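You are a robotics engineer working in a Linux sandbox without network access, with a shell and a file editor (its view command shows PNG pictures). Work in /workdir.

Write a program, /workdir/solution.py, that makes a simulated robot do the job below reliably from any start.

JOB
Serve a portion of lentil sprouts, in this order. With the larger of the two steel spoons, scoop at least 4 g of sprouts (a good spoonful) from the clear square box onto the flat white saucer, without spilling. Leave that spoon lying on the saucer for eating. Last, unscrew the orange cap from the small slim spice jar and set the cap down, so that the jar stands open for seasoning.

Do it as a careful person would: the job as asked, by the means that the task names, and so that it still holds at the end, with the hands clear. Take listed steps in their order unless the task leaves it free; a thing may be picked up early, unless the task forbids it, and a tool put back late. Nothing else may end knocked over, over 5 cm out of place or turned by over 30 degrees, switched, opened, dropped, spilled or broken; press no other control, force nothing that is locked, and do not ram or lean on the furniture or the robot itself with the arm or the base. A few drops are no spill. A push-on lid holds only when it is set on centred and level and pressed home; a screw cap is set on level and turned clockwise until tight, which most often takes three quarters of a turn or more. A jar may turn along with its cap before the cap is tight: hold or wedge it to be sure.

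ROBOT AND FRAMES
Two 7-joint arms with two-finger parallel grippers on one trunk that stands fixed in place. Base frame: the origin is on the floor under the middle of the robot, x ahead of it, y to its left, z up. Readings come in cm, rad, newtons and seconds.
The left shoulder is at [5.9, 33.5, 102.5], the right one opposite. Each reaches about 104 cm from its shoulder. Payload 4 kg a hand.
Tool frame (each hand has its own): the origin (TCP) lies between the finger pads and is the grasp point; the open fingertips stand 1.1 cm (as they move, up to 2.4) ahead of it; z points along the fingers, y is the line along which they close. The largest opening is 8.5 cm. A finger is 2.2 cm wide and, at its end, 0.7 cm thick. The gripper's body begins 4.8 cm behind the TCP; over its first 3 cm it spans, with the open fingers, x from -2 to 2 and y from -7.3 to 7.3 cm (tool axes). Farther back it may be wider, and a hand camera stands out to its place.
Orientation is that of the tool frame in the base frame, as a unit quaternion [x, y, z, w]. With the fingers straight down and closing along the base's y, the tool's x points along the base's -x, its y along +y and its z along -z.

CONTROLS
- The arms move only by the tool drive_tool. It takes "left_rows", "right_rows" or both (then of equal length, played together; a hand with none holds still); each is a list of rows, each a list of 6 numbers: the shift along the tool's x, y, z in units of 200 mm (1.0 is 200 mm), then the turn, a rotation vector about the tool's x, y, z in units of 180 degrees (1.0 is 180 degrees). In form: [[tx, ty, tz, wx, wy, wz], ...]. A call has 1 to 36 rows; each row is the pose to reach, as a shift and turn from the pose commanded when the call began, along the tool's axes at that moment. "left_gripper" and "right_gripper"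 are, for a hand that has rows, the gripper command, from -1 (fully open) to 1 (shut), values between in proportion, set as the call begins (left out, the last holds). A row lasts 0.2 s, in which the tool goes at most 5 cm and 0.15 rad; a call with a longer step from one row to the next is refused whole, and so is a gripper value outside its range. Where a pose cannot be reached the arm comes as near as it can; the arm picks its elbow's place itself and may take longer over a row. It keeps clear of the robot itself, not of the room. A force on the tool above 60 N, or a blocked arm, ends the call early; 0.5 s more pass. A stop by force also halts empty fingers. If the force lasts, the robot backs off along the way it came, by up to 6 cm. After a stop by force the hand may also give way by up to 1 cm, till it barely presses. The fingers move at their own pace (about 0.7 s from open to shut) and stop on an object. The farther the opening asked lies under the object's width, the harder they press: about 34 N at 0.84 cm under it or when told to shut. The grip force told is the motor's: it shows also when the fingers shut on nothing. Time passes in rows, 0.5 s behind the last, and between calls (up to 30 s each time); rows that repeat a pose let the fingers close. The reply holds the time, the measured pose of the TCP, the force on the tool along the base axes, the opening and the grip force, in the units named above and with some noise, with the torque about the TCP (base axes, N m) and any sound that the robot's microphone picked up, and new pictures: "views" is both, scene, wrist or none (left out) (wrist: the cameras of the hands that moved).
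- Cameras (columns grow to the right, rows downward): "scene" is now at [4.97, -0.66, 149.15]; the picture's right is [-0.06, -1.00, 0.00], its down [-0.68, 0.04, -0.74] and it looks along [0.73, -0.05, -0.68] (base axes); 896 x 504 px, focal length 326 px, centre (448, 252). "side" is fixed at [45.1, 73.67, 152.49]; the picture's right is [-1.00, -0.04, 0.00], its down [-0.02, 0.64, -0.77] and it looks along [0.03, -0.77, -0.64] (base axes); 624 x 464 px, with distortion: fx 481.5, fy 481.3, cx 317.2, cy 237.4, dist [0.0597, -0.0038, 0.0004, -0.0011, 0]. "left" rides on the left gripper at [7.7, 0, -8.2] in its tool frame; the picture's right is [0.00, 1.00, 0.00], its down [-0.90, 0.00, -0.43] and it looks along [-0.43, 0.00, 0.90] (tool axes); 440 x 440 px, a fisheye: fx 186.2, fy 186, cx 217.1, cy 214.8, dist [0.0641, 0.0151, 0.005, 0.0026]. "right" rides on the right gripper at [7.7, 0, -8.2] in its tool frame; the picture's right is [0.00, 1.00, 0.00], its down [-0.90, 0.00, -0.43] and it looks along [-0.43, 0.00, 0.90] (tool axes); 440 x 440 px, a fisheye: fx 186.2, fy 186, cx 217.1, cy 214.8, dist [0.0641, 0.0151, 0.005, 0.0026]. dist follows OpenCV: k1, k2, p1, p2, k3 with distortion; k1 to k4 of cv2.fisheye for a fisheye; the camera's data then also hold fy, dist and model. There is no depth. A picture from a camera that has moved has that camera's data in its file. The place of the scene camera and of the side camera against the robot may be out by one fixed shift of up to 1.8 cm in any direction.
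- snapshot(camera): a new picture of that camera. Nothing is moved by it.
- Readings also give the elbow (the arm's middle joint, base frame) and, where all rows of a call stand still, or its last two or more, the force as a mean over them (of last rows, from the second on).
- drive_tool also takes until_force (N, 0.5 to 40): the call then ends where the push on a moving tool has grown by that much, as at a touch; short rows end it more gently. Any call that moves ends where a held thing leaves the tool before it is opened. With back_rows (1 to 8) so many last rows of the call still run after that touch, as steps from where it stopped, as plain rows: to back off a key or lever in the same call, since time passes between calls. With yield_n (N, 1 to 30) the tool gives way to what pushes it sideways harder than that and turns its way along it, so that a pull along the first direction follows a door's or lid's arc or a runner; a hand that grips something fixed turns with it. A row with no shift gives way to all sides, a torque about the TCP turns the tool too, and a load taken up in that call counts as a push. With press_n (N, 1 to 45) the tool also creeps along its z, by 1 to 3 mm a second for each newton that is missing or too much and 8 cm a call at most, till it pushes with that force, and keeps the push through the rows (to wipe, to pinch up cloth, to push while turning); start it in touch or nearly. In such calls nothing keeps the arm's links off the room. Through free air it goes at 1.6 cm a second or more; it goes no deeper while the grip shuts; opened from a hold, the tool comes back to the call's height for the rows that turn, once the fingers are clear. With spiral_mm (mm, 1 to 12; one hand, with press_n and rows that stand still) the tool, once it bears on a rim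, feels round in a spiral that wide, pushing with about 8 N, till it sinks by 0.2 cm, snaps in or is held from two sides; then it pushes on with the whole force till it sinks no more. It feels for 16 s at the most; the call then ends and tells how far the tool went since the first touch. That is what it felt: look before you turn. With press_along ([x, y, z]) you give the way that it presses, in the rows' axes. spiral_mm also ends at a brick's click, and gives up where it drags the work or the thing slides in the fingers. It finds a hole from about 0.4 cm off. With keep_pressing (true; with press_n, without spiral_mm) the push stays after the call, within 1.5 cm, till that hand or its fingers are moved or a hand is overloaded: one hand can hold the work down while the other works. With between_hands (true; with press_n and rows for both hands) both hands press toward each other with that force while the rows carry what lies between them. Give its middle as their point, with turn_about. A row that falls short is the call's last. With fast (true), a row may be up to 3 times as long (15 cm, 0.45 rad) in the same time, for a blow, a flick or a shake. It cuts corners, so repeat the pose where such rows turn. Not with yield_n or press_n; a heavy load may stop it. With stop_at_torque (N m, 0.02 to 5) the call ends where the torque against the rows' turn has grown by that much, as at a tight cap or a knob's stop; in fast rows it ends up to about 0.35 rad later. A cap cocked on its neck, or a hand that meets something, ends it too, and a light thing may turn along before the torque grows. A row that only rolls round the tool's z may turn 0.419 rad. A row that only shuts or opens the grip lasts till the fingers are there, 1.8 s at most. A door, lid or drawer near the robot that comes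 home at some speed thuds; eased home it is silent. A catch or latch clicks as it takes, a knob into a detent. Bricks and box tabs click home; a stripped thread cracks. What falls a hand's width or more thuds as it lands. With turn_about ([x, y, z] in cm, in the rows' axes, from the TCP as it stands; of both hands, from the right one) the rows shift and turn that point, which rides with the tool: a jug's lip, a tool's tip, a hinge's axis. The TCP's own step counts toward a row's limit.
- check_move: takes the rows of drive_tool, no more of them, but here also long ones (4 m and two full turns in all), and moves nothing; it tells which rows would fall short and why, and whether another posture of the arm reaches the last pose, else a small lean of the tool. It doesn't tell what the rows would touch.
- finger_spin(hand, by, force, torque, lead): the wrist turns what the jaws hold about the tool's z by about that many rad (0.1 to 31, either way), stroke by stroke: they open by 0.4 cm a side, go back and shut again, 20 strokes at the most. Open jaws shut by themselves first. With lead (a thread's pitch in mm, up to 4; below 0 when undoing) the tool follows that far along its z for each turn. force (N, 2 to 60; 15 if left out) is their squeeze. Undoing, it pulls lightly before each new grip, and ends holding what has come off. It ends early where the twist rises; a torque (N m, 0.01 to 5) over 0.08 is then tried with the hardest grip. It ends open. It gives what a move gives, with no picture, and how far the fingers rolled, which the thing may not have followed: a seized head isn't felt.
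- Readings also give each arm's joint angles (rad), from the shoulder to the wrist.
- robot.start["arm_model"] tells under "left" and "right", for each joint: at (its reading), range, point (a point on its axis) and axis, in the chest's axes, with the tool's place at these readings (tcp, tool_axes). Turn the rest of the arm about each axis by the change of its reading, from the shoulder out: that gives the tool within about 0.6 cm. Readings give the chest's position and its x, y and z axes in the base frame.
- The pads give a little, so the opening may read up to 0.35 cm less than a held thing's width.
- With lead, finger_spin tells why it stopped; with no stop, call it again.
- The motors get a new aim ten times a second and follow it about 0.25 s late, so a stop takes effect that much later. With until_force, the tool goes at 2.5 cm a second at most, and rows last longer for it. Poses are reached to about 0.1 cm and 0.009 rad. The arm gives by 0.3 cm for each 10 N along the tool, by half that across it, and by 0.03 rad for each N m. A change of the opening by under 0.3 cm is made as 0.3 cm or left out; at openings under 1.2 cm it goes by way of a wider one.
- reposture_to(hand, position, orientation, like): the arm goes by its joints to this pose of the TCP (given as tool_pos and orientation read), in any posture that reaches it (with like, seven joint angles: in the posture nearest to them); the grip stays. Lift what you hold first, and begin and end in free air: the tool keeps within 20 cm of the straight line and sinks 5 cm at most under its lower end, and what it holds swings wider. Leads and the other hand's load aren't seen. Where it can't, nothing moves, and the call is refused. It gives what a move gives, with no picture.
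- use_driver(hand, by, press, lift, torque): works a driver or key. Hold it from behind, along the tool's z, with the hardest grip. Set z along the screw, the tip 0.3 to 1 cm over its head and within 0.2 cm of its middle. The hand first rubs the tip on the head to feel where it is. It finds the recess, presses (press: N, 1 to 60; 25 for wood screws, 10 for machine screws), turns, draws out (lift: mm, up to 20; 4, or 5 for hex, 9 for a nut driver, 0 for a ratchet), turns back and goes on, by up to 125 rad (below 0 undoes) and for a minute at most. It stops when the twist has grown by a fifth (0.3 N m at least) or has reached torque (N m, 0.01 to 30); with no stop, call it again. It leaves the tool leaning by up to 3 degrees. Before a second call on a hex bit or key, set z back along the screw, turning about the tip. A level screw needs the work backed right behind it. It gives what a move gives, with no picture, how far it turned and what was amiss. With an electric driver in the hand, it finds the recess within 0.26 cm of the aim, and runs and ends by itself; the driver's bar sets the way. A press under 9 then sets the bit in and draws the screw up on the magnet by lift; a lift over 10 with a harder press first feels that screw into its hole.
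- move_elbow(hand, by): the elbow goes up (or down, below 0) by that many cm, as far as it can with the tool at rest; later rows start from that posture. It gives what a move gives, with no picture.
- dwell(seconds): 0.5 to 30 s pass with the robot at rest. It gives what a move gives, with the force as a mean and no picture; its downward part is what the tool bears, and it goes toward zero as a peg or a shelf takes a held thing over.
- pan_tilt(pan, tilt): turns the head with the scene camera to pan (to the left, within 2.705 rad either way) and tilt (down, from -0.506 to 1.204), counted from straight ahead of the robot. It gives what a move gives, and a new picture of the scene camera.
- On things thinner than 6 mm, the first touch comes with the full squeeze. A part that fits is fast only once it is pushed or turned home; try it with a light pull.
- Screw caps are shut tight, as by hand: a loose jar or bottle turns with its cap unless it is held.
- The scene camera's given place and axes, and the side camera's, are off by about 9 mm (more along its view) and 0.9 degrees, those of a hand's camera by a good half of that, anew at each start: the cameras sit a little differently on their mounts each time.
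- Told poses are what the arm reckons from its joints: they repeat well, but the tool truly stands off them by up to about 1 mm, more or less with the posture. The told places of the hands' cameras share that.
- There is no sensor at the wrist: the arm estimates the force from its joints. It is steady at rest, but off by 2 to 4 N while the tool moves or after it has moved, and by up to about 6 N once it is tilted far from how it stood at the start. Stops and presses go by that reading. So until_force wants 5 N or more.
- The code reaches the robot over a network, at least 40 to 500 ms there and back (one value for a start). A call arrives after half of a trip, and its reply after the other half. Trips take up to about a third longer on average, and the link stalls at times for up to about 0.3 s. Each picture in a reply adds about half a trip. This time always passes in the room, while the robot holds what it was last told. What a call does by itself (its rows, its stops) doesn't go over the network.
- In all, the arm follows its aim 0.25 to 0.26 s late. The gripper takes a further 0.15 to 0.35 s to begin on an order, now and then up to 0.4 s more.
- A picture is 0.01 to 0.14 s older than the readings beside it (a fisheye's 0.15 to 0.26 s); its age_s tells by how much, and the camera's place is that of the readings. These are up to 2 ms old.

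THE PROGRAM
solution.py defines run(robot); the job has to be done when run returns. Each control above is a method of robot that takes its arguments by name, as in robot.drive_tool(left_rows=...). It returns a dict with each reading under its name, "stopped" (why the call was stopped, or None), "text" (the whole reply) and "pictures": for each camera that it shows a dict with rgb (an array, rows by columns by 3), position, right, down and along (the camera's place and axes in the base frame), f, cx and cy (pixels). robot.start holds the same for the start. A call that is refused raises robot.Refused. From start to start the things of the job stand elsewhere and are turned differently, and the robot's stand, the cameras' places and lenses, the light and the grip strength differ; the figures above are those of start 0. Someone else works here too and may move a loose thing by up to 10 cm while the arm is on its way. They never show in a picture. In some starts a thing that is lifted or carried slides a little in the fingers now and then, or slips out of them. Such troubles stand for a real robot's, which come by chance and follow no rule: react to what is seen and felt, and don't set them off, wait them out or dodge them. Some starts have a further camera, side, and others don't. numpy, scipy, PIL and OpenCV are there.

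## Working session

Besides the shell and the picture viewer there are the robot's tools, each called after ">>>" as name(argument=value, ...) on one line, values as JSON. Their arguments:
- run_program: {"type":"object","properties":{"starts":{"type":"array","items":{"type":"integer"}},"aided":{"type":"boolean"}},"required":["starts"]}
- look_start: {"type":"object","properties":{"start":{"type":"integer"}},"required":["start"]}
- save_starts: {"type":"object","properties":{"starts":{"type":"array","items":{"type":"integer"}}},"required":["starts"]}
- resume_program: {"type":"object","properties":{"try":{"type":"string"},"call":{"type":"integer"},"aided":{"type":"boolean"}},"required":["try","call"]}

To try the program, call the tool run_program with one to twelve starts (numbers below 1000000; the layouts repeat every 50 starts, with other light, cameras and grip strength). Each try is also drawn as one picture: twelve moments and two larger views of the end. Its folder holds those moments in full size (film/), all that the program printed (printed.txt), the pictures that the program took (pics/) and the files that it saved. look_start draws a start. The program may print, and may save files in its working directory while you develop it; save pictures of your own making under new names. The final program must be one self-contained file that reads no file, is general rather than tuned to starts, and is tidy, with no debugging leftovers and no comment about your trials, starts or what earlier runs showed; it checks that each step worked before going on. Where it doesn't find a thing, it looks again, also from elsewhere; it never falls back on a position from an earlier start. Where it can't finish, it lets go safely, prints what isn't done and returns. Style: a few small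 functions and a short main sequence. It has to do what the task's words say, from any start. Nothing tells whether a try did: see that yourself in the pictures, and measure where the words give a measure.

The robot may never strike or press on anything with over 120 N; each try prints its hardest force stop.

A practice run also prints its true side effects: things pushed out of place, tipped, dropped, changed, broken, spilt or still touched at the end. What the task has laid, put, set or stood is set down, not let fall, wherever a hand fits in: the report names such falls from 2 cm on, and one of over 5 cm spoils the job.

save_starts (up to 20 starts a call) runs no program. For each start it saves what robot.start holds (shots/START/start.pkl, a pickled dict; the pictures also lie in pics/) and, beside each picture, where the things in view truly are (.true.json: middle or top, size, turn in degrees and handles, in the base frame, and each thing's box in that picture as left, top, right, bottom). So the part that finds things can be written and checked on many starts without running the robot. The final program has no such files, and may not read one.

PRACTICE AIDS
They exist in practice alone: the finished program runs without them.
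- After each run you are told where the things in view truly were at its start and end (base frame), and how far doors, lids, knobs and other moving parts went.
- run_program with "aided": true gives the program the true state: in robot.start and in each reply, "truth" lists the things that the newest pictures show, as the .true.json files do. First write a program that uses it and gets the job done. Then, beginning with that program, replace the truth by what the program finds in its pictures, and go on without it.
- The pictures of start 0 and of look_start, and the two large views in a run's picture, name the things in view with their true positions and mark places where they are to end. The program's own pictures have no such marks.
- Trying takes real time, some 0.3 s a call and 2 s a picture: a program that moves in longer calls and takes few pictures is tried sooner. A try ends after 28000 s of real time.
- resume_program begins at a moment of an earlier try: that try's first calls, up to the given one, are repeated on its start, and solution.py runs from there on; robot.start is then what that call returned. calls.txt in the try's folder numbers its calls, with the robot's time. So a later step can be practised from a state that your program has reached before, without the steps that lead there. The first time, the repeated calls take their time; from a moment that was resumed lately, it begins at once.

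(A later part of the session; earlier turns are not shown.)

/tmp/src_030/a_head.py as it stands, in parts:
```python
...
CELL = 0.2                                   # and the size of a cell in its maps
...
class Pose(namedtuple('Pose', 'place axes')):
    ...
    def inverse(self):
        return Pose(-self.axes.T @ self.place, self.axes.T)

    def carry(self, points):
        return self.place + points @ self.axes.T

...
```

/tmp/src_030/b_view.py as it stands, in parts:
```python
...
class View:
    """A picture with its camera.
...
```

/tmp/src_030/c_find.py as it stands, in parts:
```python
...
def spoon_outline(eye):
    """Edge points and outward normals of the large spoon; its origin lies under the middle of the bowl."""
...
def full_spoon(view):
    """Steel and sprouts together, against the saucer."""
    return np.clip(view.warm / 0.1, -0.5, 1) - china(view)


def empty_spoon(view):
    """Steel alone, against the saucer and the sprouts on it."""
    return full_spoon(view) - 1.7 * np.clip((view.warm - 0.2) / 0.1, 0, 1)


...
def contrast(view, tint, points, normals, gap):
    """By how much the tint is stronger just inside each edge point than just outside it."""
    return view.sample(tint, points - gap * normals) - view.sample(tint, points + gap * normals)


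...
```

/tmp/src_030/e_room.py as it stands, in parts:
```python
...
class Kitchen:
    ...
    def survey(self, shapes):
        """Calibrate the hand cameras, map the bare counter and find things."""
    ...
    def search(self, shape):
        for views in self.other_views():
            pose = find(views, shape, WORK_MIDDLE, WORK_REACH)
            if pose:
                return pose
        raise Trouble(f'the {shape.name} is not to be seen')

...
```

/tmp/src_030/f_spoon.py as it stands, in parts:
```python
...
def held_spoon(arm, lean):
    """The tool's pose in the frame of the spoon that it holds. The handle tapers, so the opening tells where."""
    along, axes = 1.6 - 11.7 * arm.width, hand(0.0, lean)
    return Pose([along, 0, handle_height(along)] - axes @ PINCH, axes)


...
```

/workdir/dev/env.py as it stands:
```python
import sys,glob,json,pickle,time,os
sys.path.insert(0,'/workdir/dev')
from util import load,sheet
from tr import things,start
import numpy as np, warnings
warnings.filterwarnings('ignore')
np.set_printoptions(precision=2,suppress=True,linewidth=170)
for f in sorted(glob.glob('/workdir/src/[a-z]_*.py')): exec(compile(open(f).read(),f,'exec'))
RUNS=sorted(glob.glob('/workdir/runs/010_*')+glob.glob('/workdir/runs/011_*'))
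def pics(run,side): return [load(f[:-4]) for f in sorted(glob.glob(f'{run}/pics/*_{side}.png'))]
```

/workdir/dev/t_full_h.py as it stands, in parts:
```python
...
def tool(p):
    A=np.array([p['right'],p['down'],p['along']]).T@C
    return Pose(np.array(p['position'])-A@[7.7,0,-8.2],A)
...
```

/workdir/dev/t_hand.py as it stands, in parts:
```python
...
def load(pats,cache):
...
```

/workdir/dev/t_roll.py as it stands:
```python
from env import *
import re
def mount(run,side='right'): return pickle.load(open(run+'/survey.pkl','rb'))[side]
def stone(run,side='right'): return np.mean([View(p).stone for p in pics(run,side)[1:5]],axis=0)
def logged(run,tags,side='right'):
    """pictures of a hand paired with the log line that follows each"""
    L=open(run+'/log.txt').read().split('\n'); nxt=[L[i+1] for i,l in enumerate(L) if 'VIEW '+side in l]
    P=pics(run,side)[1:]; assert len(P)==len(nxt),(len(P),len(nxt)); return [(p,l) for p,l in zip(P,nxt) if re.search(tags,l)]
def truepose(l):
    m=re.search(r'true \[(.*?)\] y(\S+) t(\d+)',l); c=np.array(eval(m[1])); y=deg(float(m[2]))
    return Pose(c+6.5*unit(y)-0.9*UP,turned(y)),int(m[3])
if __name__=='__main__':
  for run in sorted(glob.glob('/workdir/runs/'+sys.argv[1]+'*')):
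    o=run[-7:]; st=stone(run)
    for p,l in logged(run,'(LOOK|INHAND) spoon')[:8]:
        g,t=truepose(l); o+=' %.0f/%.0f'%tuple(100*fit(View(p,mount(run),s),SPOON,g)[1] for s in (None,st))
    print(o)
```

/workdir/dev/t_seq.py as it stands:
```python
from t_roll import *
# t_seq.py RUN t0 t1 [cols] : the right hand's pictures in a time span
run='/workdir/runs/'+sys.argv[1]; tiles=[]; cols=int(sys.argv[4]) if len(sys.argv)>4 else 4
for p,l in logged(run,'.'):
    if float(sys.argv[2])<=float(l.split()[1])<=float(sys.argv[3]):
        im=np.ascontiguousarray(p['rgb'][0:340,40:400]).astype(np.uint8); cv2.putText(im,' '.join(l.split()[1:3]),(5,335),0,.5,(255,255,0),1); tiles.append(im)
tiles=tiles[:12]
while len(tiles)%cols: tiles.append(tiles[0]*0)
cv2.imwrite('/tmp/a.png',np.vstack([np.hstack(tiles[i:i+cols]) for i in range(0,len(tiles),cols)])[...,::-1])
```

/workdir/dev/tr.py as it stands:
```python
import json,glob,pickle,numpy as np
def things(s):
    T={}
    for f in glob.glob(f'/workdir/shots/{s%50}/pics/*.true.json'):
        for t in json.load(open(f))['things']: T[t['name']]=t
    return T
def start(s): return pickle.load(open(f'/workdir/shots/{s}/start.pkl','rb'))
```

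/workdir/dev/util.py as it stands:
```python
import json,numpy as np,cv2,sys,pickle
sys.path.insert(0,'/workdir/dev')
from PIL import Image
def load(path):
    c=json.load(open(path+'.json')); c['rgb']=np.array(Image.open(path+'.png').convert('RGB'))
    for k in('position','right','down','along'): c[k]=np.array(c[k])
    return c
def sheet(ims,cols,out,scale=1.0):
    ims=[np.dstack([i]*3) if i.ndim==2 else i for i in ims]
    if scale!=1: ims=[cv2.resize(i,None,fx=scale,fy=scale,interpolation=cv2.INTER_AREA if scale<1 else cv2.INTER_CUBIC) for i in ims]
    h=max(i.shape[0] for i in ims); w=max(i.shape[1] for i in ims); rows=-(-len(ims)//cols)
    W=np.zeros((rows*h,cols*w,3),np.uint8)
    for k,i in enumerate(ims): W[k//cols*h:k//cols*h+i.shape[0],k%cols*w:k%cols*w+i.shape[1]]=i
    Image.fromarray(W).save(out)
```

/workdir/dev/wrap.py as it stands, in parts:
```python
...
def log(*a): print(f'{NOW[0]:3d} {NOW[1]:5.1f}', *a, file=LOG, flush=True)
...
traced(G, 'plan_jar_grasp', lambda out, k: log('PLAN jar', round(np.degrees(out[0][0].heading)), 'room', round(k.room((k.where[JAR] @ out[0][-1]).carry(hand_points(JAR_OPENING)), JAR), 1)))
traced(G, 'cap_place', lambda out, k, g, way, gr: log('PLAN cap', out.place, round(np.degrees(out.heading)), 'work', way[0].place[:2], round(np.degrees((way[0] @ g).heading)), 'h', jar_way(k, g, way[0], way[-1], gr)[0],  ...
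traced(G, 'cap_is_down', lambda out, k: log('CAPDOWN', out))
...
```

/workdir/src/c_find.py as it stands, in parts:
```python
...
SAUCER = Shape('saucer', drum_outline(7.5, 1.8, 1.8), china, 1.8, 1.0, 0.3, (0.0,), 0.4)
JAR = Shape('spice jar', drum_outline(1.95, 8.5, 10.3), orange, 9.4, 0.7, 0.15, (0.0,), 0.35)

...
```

View /tmp/a.png

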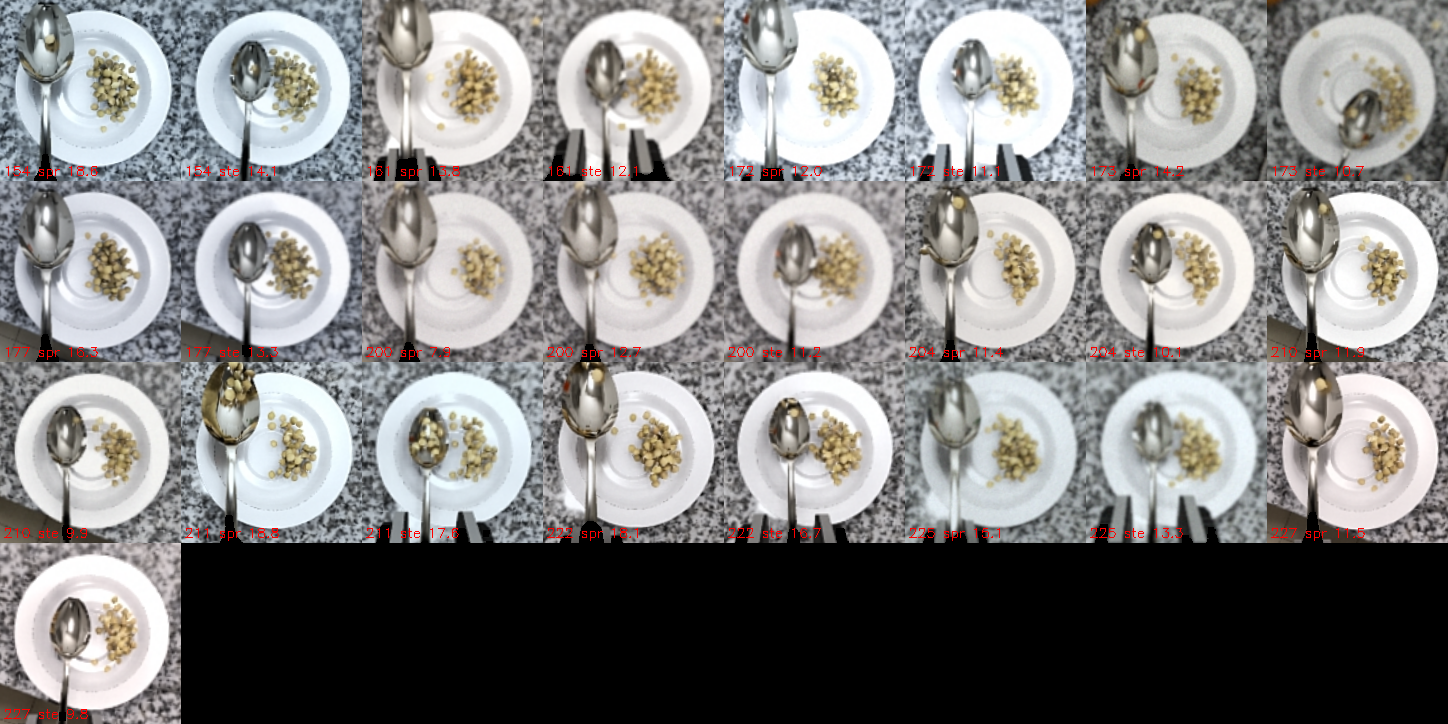

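```bash
cd /workdir && grep -v "VIEW" runs/030_start211/log.txt | grep -n -E "SEEN|FULL|GRAMS|PRE|POST|LOOK saucer|LOOK sprout" | cut -c1-200; grep -h SEEN runs/030_*/log.txt runs/029_*/log.txt | cut -c11-150; python3 dev/t_seq.py 030_start211 105 144 4
```

```text
25: 33  76.3 PRESSED
33: 40  87.0 LOOK sprout box off 0.7 true [57.4, -1.5, 93.3] y90.0 t0 err [ 0.23 -0.23  0.  ] r0.81 n1 | held [ 3.2  -0.01  3.87] t10
35: 42  89.2 LOOK sprout box off 0.5 true [57.4, -1.5, 93.3] y90.0 t0 err [-0.21 -0.47  0.  ] r0.96 n1 | held [3.17 0.05 3.85] t42
37: 44  90.9 LOOK sprout box off 0.3 true [57.4, -1.5, 93.3] y90.0 t0 err [-0.41 -0.67  0.  ] r0.95 n1 | held [3.2  0.04 3.74] t42
46: 53 106.2 FULL True 10
49: 55 110.2 LOOK saucer off 0.1 true [51.8, 20.0, 90.9] y-87.0 t0 err [-0.03 -0.01  0.  ] r0.46 n8 | held [3.13 0.01 3.78] t11
51: 57 112.1 LOOK saucer off 0.1 true [51.8, 20.0, 90.9] y-87.0 t0 err [ 0.03 -0.04  0.  ] r0.55 n8 | held [3.15 0.03 3.75] t7
52: 58 112.1 SEEN full_spoon w 1.08 dip -2 pitch -8 true [45.6, 17.8, 95.5] y19.0 t7 err [-0.04  0.01  0.19] 0deg
57: 62 127.5 GRAMS sprouts area 11.1 [45.7, 22.6, 97.2] 19.0
61: 65 130.8 LOOK saucer off 0.2 true [51.8, 20.0, 90.9] y-87.0 t0 err [-0.08  0.07  0.  ] r0.62 n1 | held [ 3.18 -0.02  3.75] t3
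63: 67 132.4 LOOK saucer off 0.1 true [51.8, 20.0, 90.9] y-87.0 t0 err [-0.08 -0.06  0.  ] r0.68 n1 | held [ 3.19 -0.01  3.75] t3
64: 68 132.4 SEEN empty_spoon w 1.08 dip 15 pitch 18 true [46.5, 21.0, 96.2] y19.0 t3 err [-0.19 -0.07 -1.16] 0deg
68: 71 137.3 PRE [46.3, 20.8, 93.0] 19.0 12
70: 73 139.3 POST [45.9, 20.7, 91.7] 17.0 4
73: 76 143.1 GRAMS steel area 7.4 [45.9, 20.7, 91.7] 17.0
SEEN full_spoon w 1.07 dip -1 pitch -7 true [41.0, 13.5, 95.4] y20.0 t6 err [-0.08 -0.05  0.2 ] 0deg
SEEN empty_spoon w 1.07 dip 0 pitch 3 true [41.8, 16.6, 96.1] y20.0 t4 err [-0.06 -0.03  0.11] 0deg
SEEN full_spoon w 0.99 dip 14 pitch 8 true [45.4, 17.8, 94.5] y20.0 t10 err [-0.24 -0.1   0.11] -1deg
SEEN empty_spoon w 0.99 dip 18 pitch 21 true [46.0, 20.8, 95.0] y20.0 t21 err [ 0.17 -0.02  0.11] -1deg
SEEN full_spoon w 1.08 dip 10 pitch 4 true [49.5, 14.2, 94.7] y15.0 t7 err [ 0.04 -0.02  0.  ] -0deg
SEEN empty_spoon w 1.04 dip 15 pitch 18 true [50.4, 17.1, 95.0] y15.0 t19 err [-0.24 -0.04  0.14] -0deg
SEEN full_spoon w 1.02 dip 1 pitch -5 true [47.6, 19.5, 95.4] y19.0 t3 err [-0.4  -0.1   0.04] 0deg
SEEN empty_spoon w 0.99 dip 5 pitch 7 true [48.0, 22.4, 95.9] y19.0 t8 err [-0.16  0.01  0.03] 0deg
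SEEN full_spoon w 1.06 dip -3 pitch -9 true [42.0, 15.6, 95.4] y21.0 t7 err [-0.23 -0.12  0.37] -0deg
SEEN empty_spoon w 1.06 dip 0 pitch 3 true [42.8, 18.6, 96.0] y21.0 t4 err [-0.16 -0.09  0.21] -0deg
SEEN full_spoon w 1.08 dip 0 pitch -6 true [45.6, 28.2, 95.5] y25.0 t7 err [0.04 0.11 0.02] -0deg
SEEN full_spoon w 1.08 dip 0 pitch -6 true [45.6, 28.2, 95.4] y25.0 t6 err [0.01 0.1  0.12] -0deg
SEEN empty_spoon w 1.08 dip 2 pitch 5 true [46.2, 31.4, 96.2] y25.0 t5 err [ 0.    0.15 -0.18] -0deg
SEEN full_spoon w 1.08 dip -1 pitch -7 true [40.8, 13.5, 95.5] y20.0 t6 err [-0.04  0.03  0.11] 0deg
SEEN empty_spoon w 1.08 dip -1 pitch 2 true [41.7, 16.6, 96.2] y20.0 t3 err [-0.04 -0.01  0.1 ] 0deg
SEEN full_spoon w 1.09 dip 0 pitch -6 true [41.2, 17.0, 95.3] y23.0 t7 err [ 0.19 -0.01  0.22] -1deg
SEEN empty_spoon w 1.09 dip 1 pitch 4 true [41.9, 20.2, 96.1] y23.0 t3 err [0.22 0.02 0.01] -1deg
SEEN full_spoon w 1.08 dip -2 pitch -8 true [45.6, 17.8, 95.5] y19.0 t7 err [-0.04  0.01  0.19] 0deg
SEEN empty_spoon w 1.08 dip 15 pitch 18 true [46.5, 21.0, 96.2] y19.0 t3 err [-0.19 -0.07 -1.16] 0deg
SEEN full_spoon w 1.05 dip 5 pitch -1 true [49.9, 14.2, 95.0] y15.0 t4 err [-0.06 -0.13  0.18] -1deg
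SEEN empty_spoon w 1.05 dip 8 pitch 11 true [50.8, 17.3, 95.5] y15.0 t13 err [ 0.1  -0.11  0.12] -1deg
SEEN full_spoon w 1.03 dip 8 pitch 2 true [47.4, 18.6, 94.8] y18.0 t6 err [-0.21 -0.11  0.16] 1deg
SEEN empty_spoon w 0.99 dip 15 pitch 18 true [47.9, 21.5, 95.3] y19.0 t18 err [-0.03 -0.05  0.01] -0deg
SEEN full_spoon w 1.09 dip 1 pitch -5 true [41.3, 15.3, 95.5] y21.0 t6 err [ 0.21  0.05 -0.08] -0deg
SEEN empty_spoon w 1.09 dip 3 pitch 6 true [42.3, 18.4, 96.2] y20.0 t3 err [ 0.19  0.1  -0.27] 1deg
SEEN full_spoon w 1.08 dip -2 pitch -8 true [40.0, 15.1, 95.3] y22.0 t5 err [-0.16 -0.03  0.39] -0deg
SEEN empty_spoon w 1.05 dip 10 pitch 13 true [40.5, 18.1, 95.5] y22.0 t12 err [ 0.13  0.15 -0.04] -0deg
SEEN full_spoon w 1.04 dip 0 pitch -6 true [47.7, 16.2, 95.2] y17.0 t5 err [-0.04 -0.02  0.32] 0deg
SEEN empty_spoon w 1.0 dip 9 pitch 12 true [48.6, 19.3, 95.6] y17.0 t11 err [ 0.08 -0.01  0.03] 0deg
SEEN full_spoon w 1.04 dip 11 pitch 5 true [40.0, 16.3, 94.5] y24.0 t8 err [-0.05 -0.15  0.2 ] -1deg
SEEN empty_spoon w 1.04 dip 17 pitch 20 true [40.3, 19.1, 95.1] y23.0 t19 err [ 0.14  0.04 -0.09] -1deg
SEEN full_spoon w 1.09 dip -3 pitch -9 true [45.5, 17.8, 95.5] y19.0 t6 err [0.06 0.02 0.29] 0deg
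SEEN empty_spoon w 1.09 dip 5 pitch 7 true [46.0, 20.8, 95.9] y19.0 t5 err [ 0.31  0.16 -0.07] 0deg
SEEN full_spoon w 1.09 dip 1 pitch -5 true [40.4, 10.3, 95.5] y18.0 t6 err [ 0.17 -0.09 -0.08] 0deg
SEEN empty_spoon w 1.09 dip 1 pitch 4 true [41.5, 13.3, 96.2] y18.0 t4 err [ 0.09  0.02 -0.09] 0deg
SEEN full_spoon w 1.08 dip -1 pitch -7 true [41.2, 16.9, 95.5] y22.0 t7 err [0.21 0.14 0.11] -0deg
SEEN empty_spoon w 1.08 dip 0 pitch 3 true [42.0, 20.0, 96.1] y22.0 t3 err [0.25 0.08 0.11] -0deg
SEEN full_spoon w 1.08 dip -2 pitch -8 true [42.0, 27.7, 95.6] y27.0 t6 err [-0.26 -0.18  0.09] -0deg
SEEN empty_spoon w 1.08 dip -2 pitch 0 true [42.6, 31.1, 96.2] y27.0 t3 err [-0.27 -0.12  0.19] -0deg
SEEN full_spoon w 1.07 dip -2 pitch -8 true [47.2, 18.5, 95.5] y19.0 t6 err [-0.1  -0.01  0.19] -0deg
SEEN empty_spoon w 1.07 dip 6 pitch 8 true [47.9, 21.6, 95.8] y19.0 t8 err [ 0.15  0.03 -0.04] -0deg
SEEN full_spoon w 1.03 dip 7 pitch 1 true [47.5, 23.5, 94.9] y21.0 t3 err [-0.21 -0.02  0.14] 0deg
SEEN empty_spoon w 1.03 dip 8 pitch 11 true [48.4, 26.5, 95.5] y21.0 t11 err [-0.22 -0.01  0.15] 0deg
SEEN full_spoon w 1.07 dip -3 pitch -9 true [46.7, 25.8, 95.4] y22.0 t6 err [-0.12 -0.08  0.38] 1deg
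SEEN empty_spoon w 1.07 dip -1 pitch 2 true [47.3, 28.8, 96.2] y22.0 t4 err [-0.1  -0.05  0.09] 1deg
SEEN full_spoon w 1.08 dip -1 pitch -7 true [39.5, 13.2, 95.6] y21.0 t6 err [ 0.15 -0.03  0.01] -0deg
SEEN empty_spoon w 1.08 dip 1 pitch 4 true [40.6, 16.3, 96.2] y21.0 t2 err [ 0.13 -0.08 -0.09] -0deg
SEEN full_spoon w 1.04 dip 1 pitch -5 true [44.2, 22.9, 95.4] y23.0 t7 err [0.03 0.16 0.03] 0deg
SEEN full_spoon w 0.89 dip 14 pitch 8 true [43.4, 22.6, 94.5] y23.0 t7 err [0.02 0.18 0.28] 0deg
SEEN empty_spoon w 0.81 dip 16 pitch 19 true [42.9, 25.1, 95.4] y23.0 t16 err [-0.08  0.15  0.44] 0deg
```

View /tmp/a.png

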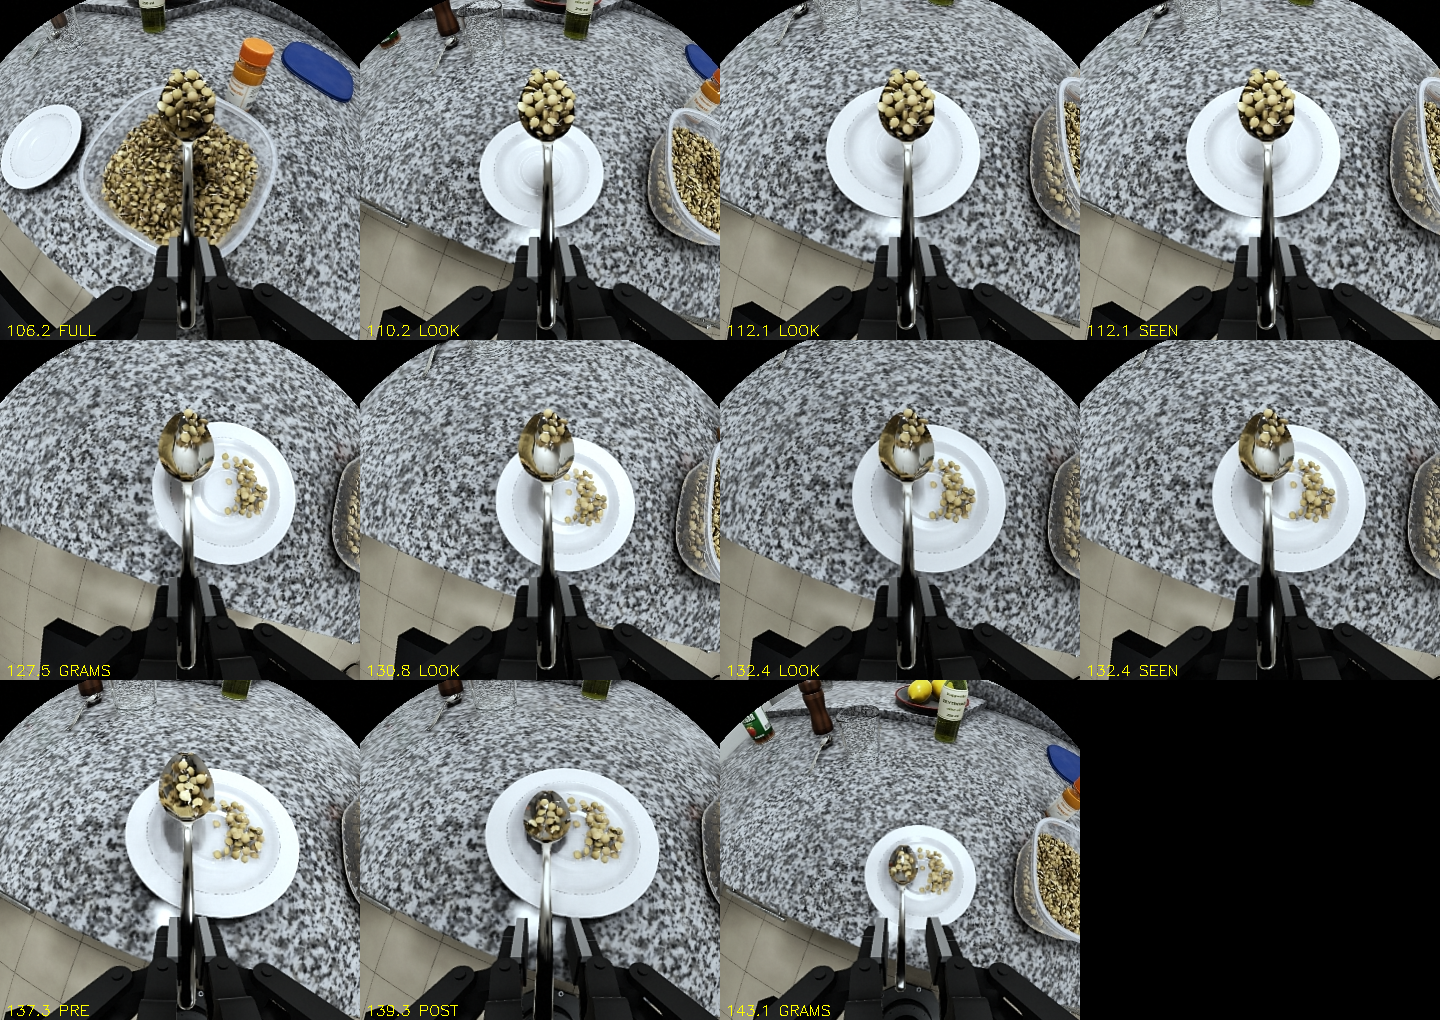

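```bash
cd /workdir && cat dev/t_roll.py | head -40; ls dev; cat dev/t_full_h.py | head -20
```

```text
from env import *
import re
def mount(run,side='right'): return pickle.load(open(run+'/survey.pkl','rb'))[side]
def stone(run,side='right'): return np.mean([View(p).stone for p in pics(run,side)[1:5]],axis=0)
def logged(run,tags,side='right'):
    """pictures of a hand paired with the log line that follows each"""
    L=open(run+'/log.txt').read().split('\n'); nxt=[L[i+1] for i,l in enumerate(L) if 'VIEW '+side in l]
    P=pics(run,side)[1:]; assert len(P)==len(nxt),(len(P),len(nxt)); return [(p,l) for p,l in zip(P,nxt) if re.search(tags,l)]
def truepose(l):
    m=re.search(r'true \[(.*?)\] y(\S+) t(\d+)',l); c=np.array(eval(m[1])); y=deg(float(m[2]))
    return Pose(c+6.5*unit(y)-0.9*UP,turned(y)),int(m[3])
if __name__=='__main__':
  for run in sorted(glob.glob('/workdir/runs/'+sys.argv[1]+'*')):
    o=run[-7:]; st=stone(run)
    for p,l in logged(run,'(LOOK|INHAND) spoon')[:8]:
        g,t=truepose(l); o+=' %.0f/%.0f'%tuple(100*fit(View(p,mount(run),s),SPOON,g)[1] for s in (None,st))
    print(o)
base.py
build.sh
drop.py
e1.py
e2.py
e3.py
e4.py
e5.py
e6.py
e7.py
ed.py
env.py
flip.py
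force_drag.py
lg.sh
lint.py
mk_set.py
rep.sh
show.py
t_34.py
t_bare.py
t_box.py
t_cal.py
t_col.py
t_cover.py
t_flip.py
t_flip2.py
t_full.py
t_full_h.py
t_hand.py
t_heap.py
t_heap2.py
t_inbox.py
t_inbox2.py
t_inv.py
t_j2.py
t_jar.py
t_jarplan.py
t_look.py
t_low.py
t_mock.py
t_nudge.py
t_onsaucer.py
t_pitch.py
t_pitch_h.py
t_plan.py
t_rel.py
t_roll.py
t_scene.py
t_seq.py
t_show.py
t_slide.py
t_sp.py
t_stray.py
t_sv.py
t_sv2.py
t_sv3.py
t_sv4.py
t_tea.py
t_tint.py
t_tint2.py
t_tint3.py
t_tint4.py
t_tint5.py
t_view.py
t_width.py
tr.py
util.py
wrap.py
from t_roll import *
C=np.array([[0,1,0],[-0.9,0,-0.43],[-0.43,0,0.9]]); C/=np.linalg.norm(C,axis=1,keepdims=True)
def tool(p):
    A=np.array([p['right'],p['down'],p['along']]).T@C
    return Pose(np.array(p['position'])-A@[7.7,0,-8.2],A)
tiles=[]
```

```bash
cd /workdir/dev && cat > t_dip.py <<'EOF'
from t_full_h import *
# dip estimate by tint, against the truth (from the middle's height)
def mix(view): return (full_spoon(view)+empty_spoon(view))/2
out={}
for run in sorted(glob.glob('/workdir/runs/0[23][0789]_*')):
    try: st=stone(run); L=logged(run,'SEEN')
    except Exception: continue
    for p,l in L:
        w=float(re.search(r' w (\S+)',l)[1]); c=np.array(eval(re.search(r'true (\[.*?\])',l)[1]))
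        v=View(p,mount(run),st); T=tool(p); A=type('A',(),dict(width=w))
        pts,nor=spoon_outline(v.place); leans=np.arange(.3,1.1,.02); S=[T@held_spoon(A,x).inverse() for x in leans]
        o=''
        for t in (full_spoon,empty_spoon,mix):
            im=t(v); sc=[np.nansum(contrast(v,im,s.carry(pts),nor@s.axes.T,.35)) for s in S]; k=int(np.argmax(sc))
            e=S[k].carry(np.array([-6.5,0,.9]))[2]-c[2]; out.setdefault((l.split()[3],t.__name__),[]).append(e); o+=f' {e:+.2f}({sc[k]:.0f})'
        if 'empty' in l: print(run[-12:],l.split()[3],o)
for k,e in out.items(): print(k,len(e),np.mean(e).round(2),np.std(e).round(2),np.min(e).round(2),np.max(e).round(2))
EOF
python3 t_dip.py
```

```text
027_start150 empty_spoon  +0.10(27) +0.10(30) +0.10(29)
028_start103 empty_spoon  -0.03(33) -0.03(35) -0.03(34)
028_start113 empty_spoon  +0.09(38) +0.18(35) +0.09(36)
028_start115 empty_spoon  -0.13(42) -0.13(44) -0.13(43)
028_start117 empty_spoon  +0.05(45) +0.05(39) +0.05(42)
028_start123 empty_spoon  +0.04(30) +0.04(32) +0.04(31)
028_start125 empty_spoon  +0.03(31) +0.21(28) +0.21(28)
028_start128 empty_spoon  +0.22(25) +0.28(22) +0.28(22)
028_start130 empty_spoon  +0.20(27) +0.20(25) +0.20(26)
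028_start134 empty_spoon  -0.03(24) -0.03(31) -0.03(27)
028_start137 empty_spoon  +0.14(37) +0.21(31) +0.21(34)
028_start138 empty_spoon  +0.11(39) +0.11(37) +0.11(38)
029_start101 empty_spoon  -0.03(19) +0.13(19) -0.03(19)
029_start105 empty_spoon  +0.00(30) +0.00(30) +0.00(30)
029_start109 empty_spoon  -0.04(32) -0.04(31) -0.04(32)
029_start111 empty_spoon  -0.12(40) -0.12(41) -0.12(40)
029_start153 empty_spoon  -0.15(32) -0.15(32) -0.15(32)
029_start160 empty_spoon  +0.05(35) +0.05(33) +0.05(34)
029_start163 empty_spoon  +0.00(38) +0.00(37) +0.00(37)
029_start175 empty_spoon  -0.07(27) +0.02(30) -0.07(28)
029_start178 empty_spoon  +0.12(31) +0.12(29) +0.12(30)
029_start180 empty_spoon  +0.14(35) +0.14(35) +0.14(35)
029_start183 empty_spoon  -0.12(42) -0.12(42) -0.12(42)
029_start184 empty_spoon  +0.42(35) +0.42(32) +0.42(34)
030_start154 empty_spoon  +0.19(25) +0.19(22) +0.19(23)
030_start161 empty_spoon  +0.12(26) +0.12(29) +0.12(27)
030_start172 empty_spoon  +0.21(23) +0.21(25) +0.21(24)
030_start173 empty_spoon  +0.06(42) +0.13(38) +0.06(40)
030_start177 empty_spoon  +0.25(32) +0.25(32) +0.25(32)
030_start200 empty_spoon  -0.04(34) -0.04(35) -0.04(35)
030_start204 empty_spoon  +0.00(42) +0.09(42) +0.09(42)
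030_start210 empty_spoon  -0.11(38) -0.11(38) -0.11(38)
030_start211 empty_spoon  +0.20(42) -1.14(26) +0.20(31)
030_start222 empty_spoon  +0.13(45) +0.21(33) +0.21(38)
030_start225 empty_spoon  +0.04(33) +0.04(33) +0.04(33)
030_start227 empty_spoon  +0.00(45) -0.18(43) -0.18(43)
('full_spoon', 'full_spoon') 42 0.13 0.1 -0.08 0.34
('full_spoon', 'empty_spoon') 42 -1.09 1.25 -2.61 0.48
('full_spoon', 'mix') 42 0.16 0.44 -2.56 0.48
('empty_spoon', 'full_spoon') 36 0.06 0.12 -0.15 0.42
('empty_spoon', 'empty_spoon') 36 0.04 0.24 -1.14 0.42
('empty_spoon', 'mix') 36 0.07 0.14 -0.18 0.42
```

```bash
cd /workdir && grep -h "PLAN cap" runs/030_*/log.txt | cut -c11-; grep -v VIEW runs/030_start210/log.txt | sed -n 15,50p | cut -c1-190; cat > dev/t_baremap.py <<'EOF'
from env import *
tiles=[]
for run in sorted(glob.glob('/workdir/runs/'+sys.argv[1]+'*')):
    try: s=pickle.load(open(run+'/survey.pkl','rb'))
    except Exception: continue
    im=cv2.cvtColor((s['bare'][::-1,::-1]*200).astype(np.uint8),cv2.COLOR_GRAY2BGR)
    px=lambda p:(int((58-p[1])/CELL),int((92-p[0])/CELL))
    for n,(p,a) in s['where'].items(): cv2.circle(im,px(p),{'spoon':5,'saucer':37,'sprout box':45,'spice jar':10}[n],(0,0,255),2)
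    import re
    for l in open(run+'/log.txt'):
        if 'PLAN cap' in l:
            v=[np.array(x.split(),float) for x in re.findall(r'\[(.*?)\]',l)]
            for q,c in zip(v,((0,160,255),(0,200,0),(255,0,0))): cv2.circle(im,px(q),8,c,-1)
    cv2.putText(im,run[-8:],(5,20),0,.7,(0,255,255),2); tiles.append(cv2.resize(im,None,fx=.7,fy=.7))
while len(tiles)%3: tiles.append(tiles[0]*0)
cv2.imwrite('/tmp/a.png',np.vstack([np.hstack(tiles[i:i+3]) for i in range(0,len(tiles),3)]))
EOF
cd dev; python3 t_baremap.py 030_
```

```text
PLAN cap [62.5  21.38 92.3 ] 120 work [66.5  11.38] 92 h 1 mid [68.48  0.47]
PLAN cap [63.96 35.74 92.3 ] 120 work [69.96 25.74] 93 h 1 mid [74.1  10.75]
PLAN cap [59.17 31.79 92.3 ] 120 work [69.17 25.79] 93 h 1 mid [73.31 10.79]
PLAN cap [66.63 25.85 92.3 ] 60 work [50.63 47.85] 31 h 11 mid [56.08 40.22]
PLAN cap [60.33 29.9  92.3 ] 90 work [68.33 21.9 ] 96 h 1 mid [69.42 17.54]
PLAN cap [44.14 12.85 92.3 ] 120 work [ 50.14 -11.15] 74 h 1 mid [64.75 -9.35]
PLAN cap [62.46 21.37 92.3 ] 120 work [66.46 11.37] 90 h 1 mid [68.44  0.46]
PLAN cap [60.82 30.76 92.3 ] 90 work [68.82 22.76] 88 h 1 mid [74.28 22.76]
PLAN cap [61.94 33.71 92.3 ] 120 work [69.94 25.71] 93 h 1 mid [74.08 10.72]
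PLAN cap [59.21 31.63 92.3 ] 120 work [69.21 25.63] 93 h 1 mid [73.35 10.64]
PLAN cap [63.22 40.89 92.3 ] 60 work [69.22 30.89] 79 h 1 mid [79.49 21.21]
PLAN cap [58.43 27.94 92.3 ] 90 work [68.43 21.94] 97 h 1 mid [69.52 17.58]
 27  49.2 SURVEY saucer true [47.5, 19.5, 90.9] y136.0 t0 err [-0.04 -0.15  0.  ]
 27  49.2 SURVEY spice jar true [78.8, 23.0, 99.4] y51.0 t0 err [-0.19  0.03  0.  ]
 27  49.2 SURVEY spoon true [76.8, -22.8, 90.9] y-102.0 t0 err [-0.09 -0.02  0.  ] 1deg
 27  49.2 TROUBLE test drag
 27  49.2 PLAN drag [-8.57 -0.12  2.65] [ 0.24  0.42 -0.88] -120 [0. 6. 0.]
 28  75.1   go r 21 [ 77.04 -20.74 101.66] w 0.0 F [-1.  1.  2.] Tz 0.19 q [1.22 1.55 1.81] el 126  
 29  75.1 LOOK spoon off 0.1 true [76.8, -22.8, 90.9] y-102.0 t0 err [-0.02 -0.04  0.  ] 1deg r1.07 n1 
 30  76.9   go r 5 [ 77.08 -20.81  95.14] w 0.0 F [0. 0. 1.] Tz 0.18 q [1.25 1.44 1.68] el 124  
 31  76.9 LOOK spoon off 0.2 true [76.8, -22.8, 90.9] y-102.0 t0 err [ 0.04 -0.17  0.  ] 2deg r0.86 n1 
 32  78.4   go r 3 [ 77.11 -20.91  95.2 ] w 0.0 F [-0.  0.  0.] Tz 0.32 q [1.25 1.43 1.69] el 124  
 33  80.6   go r 8 [ 77.12 -20.92  93.75] w 0.0 F [-0.  1.  4.] Tz 0.18 q [1.25 1.41 1.67] el 124 stopped in row 8 (right hand): the force on the tool changed by as much as was asked; the co
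 33  80.6 PRESSED
 34  84.1   go r 14 [ 77.13 -15.02  92.6 ] w 0.0 F [-1. -2.  7.] Tz 0.14 q [1.25 1.45 1.65] el 122  
 35  85.7   go r 5 [ 77.12 -15.   100.6 ] w 0.0 F [-0.  1.  1.] Tz 0.19 q [1.2  1.58 1.81] el 124  
 35  85.7 PLAN spoon [-7.95 -0.43  2.95] [-0.25  0.19 -0.95] (array([ 66., -24.,  90.]), 34)
 36  93.7   go r 35 [ 76.74 -15.42 101.65] w 2.79 F [0. 0. 0.] Tz 0.16 q [ 0.52  1.41 -2.1 ] el 126  
 37  93.7 LOOK spoon off 5.3 true [76.9, -22.3, 90.9] y-102.0 t17 err [-0.04  0.08  0.  ] -0deg r1.01 n7 
 37  93.7 PLAN spoon [-7.95 -0.43  2.95] [-0.25  0.19 -0.95] (array([ 66., -24.,  90.]), 34)
 38  96.3   go r 3 [ 76.76 -20.72 101.63] w 2.79 F [1. 1. 0.] Tz 0.13 q [ 0.49  1.38 -2.07] el 127  
 39  96.3 LOOK spoon off 0.3 true [76.9, -22.3, 90.9] y-102.0 t17 err [-0.19 -0.05  0.  ] -2deg r0.97 n1 
 40  98.2   go r 5 [ 76.7  -20.75  95.11] w 2.79 F [1. 1. 1.] Tz 0.08 q [ 0.52  1.2  -2.15] el 126  
 41  98.2 LOOK spoon off 0.2 true [76.9, -22.3, 90.9] y-102.0 t17 err [-0.11  0.08  0.  ] -1deg r0.93 n1 
 42  99.7   go r 3 [ 76.8  -20.64  95.1 ] w 0.0 F [0. 1. 1.] Tz 0.12 q [ 0.52  1.21 -2.14] el 126  
 43 101.9   go r 8 [ 76.91 -20.62  93.75] w 0.0 F [1. 2. 7.] Tz 0.17 q [ 0.52  1.15 -2.15] el 126  
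 43 101.9 PRESSED
 44 102.9   go r 2 [ 76.76 -20.64  94.6 ] w 0.0 F [0. 1. 1.] Tz 0.07 q [ 0.51  1.19 -2.14] el 126  
 45 104.6   go r 3 [ 76.76 -20.63  94.6 ] w 2.79 F [0. 1. 1.] Tz 0.08 q [ 0.51  1.19 -2.14] el 126  
 46 106.0   go r 4 [ 76.76 -20.58  92.87] w 2.79 F [1. 1. 6.] Tz 0.17 q [ 0.54  1.15 -2.15] el 125  
 47 107.9   go r 3 [ 76.75 -20.58  92.76] w 0.95 F [-0.  1.  5.] Tz 0.16 q [ 0.54  1.15 -2.16] el 125  
 48 109.1   go r 3 [ 76.74 -20.58  95.6 ] w 0.95 F [0. 0. 0.] Tz 0.15 q [ 0.52  1.22 -2.14] el 126  
 49 116.0   go r 31 [ 59.71 -28.77  95.58] w 0.95 F [ 0. -0.  1.] Tz 0.03 q [0.75 1.89 0.14] el 123  
 50 118.8   go r 12 [ 59.65 -28.74  92.74] w 0.95 F [-1. -0.  1.] Tz 0.21 q [0.77 1.84 0.12] el 122 stopped in row 11 (right hand): the force on the tool changed by as much as was asked; the
 51 120.4   go r 3 [ 59.73 -28.73  92.88] w 2.58 F [-2.  0.  3.] Tz 0.13 q [0.77 1.84 0.12] el 122  
 52 121.8   go r 4 [ 59.73 -28.69  96.77] w 2.65 F [-1.  0. -1.] Tz 0.0 q [0.75 1.92 0.15] el 123  
 53 123.1   go r 3 [ 59.66 -28.78 101.01] w 2.65 F [ 0. -0.  0.] Tz 0.02 q [0.73 2.02 0.19] el 125  
 53 123.1 PLAN spoon [-10.97   0.     2.63] [ 0.48 -0.   -0.88] None
```

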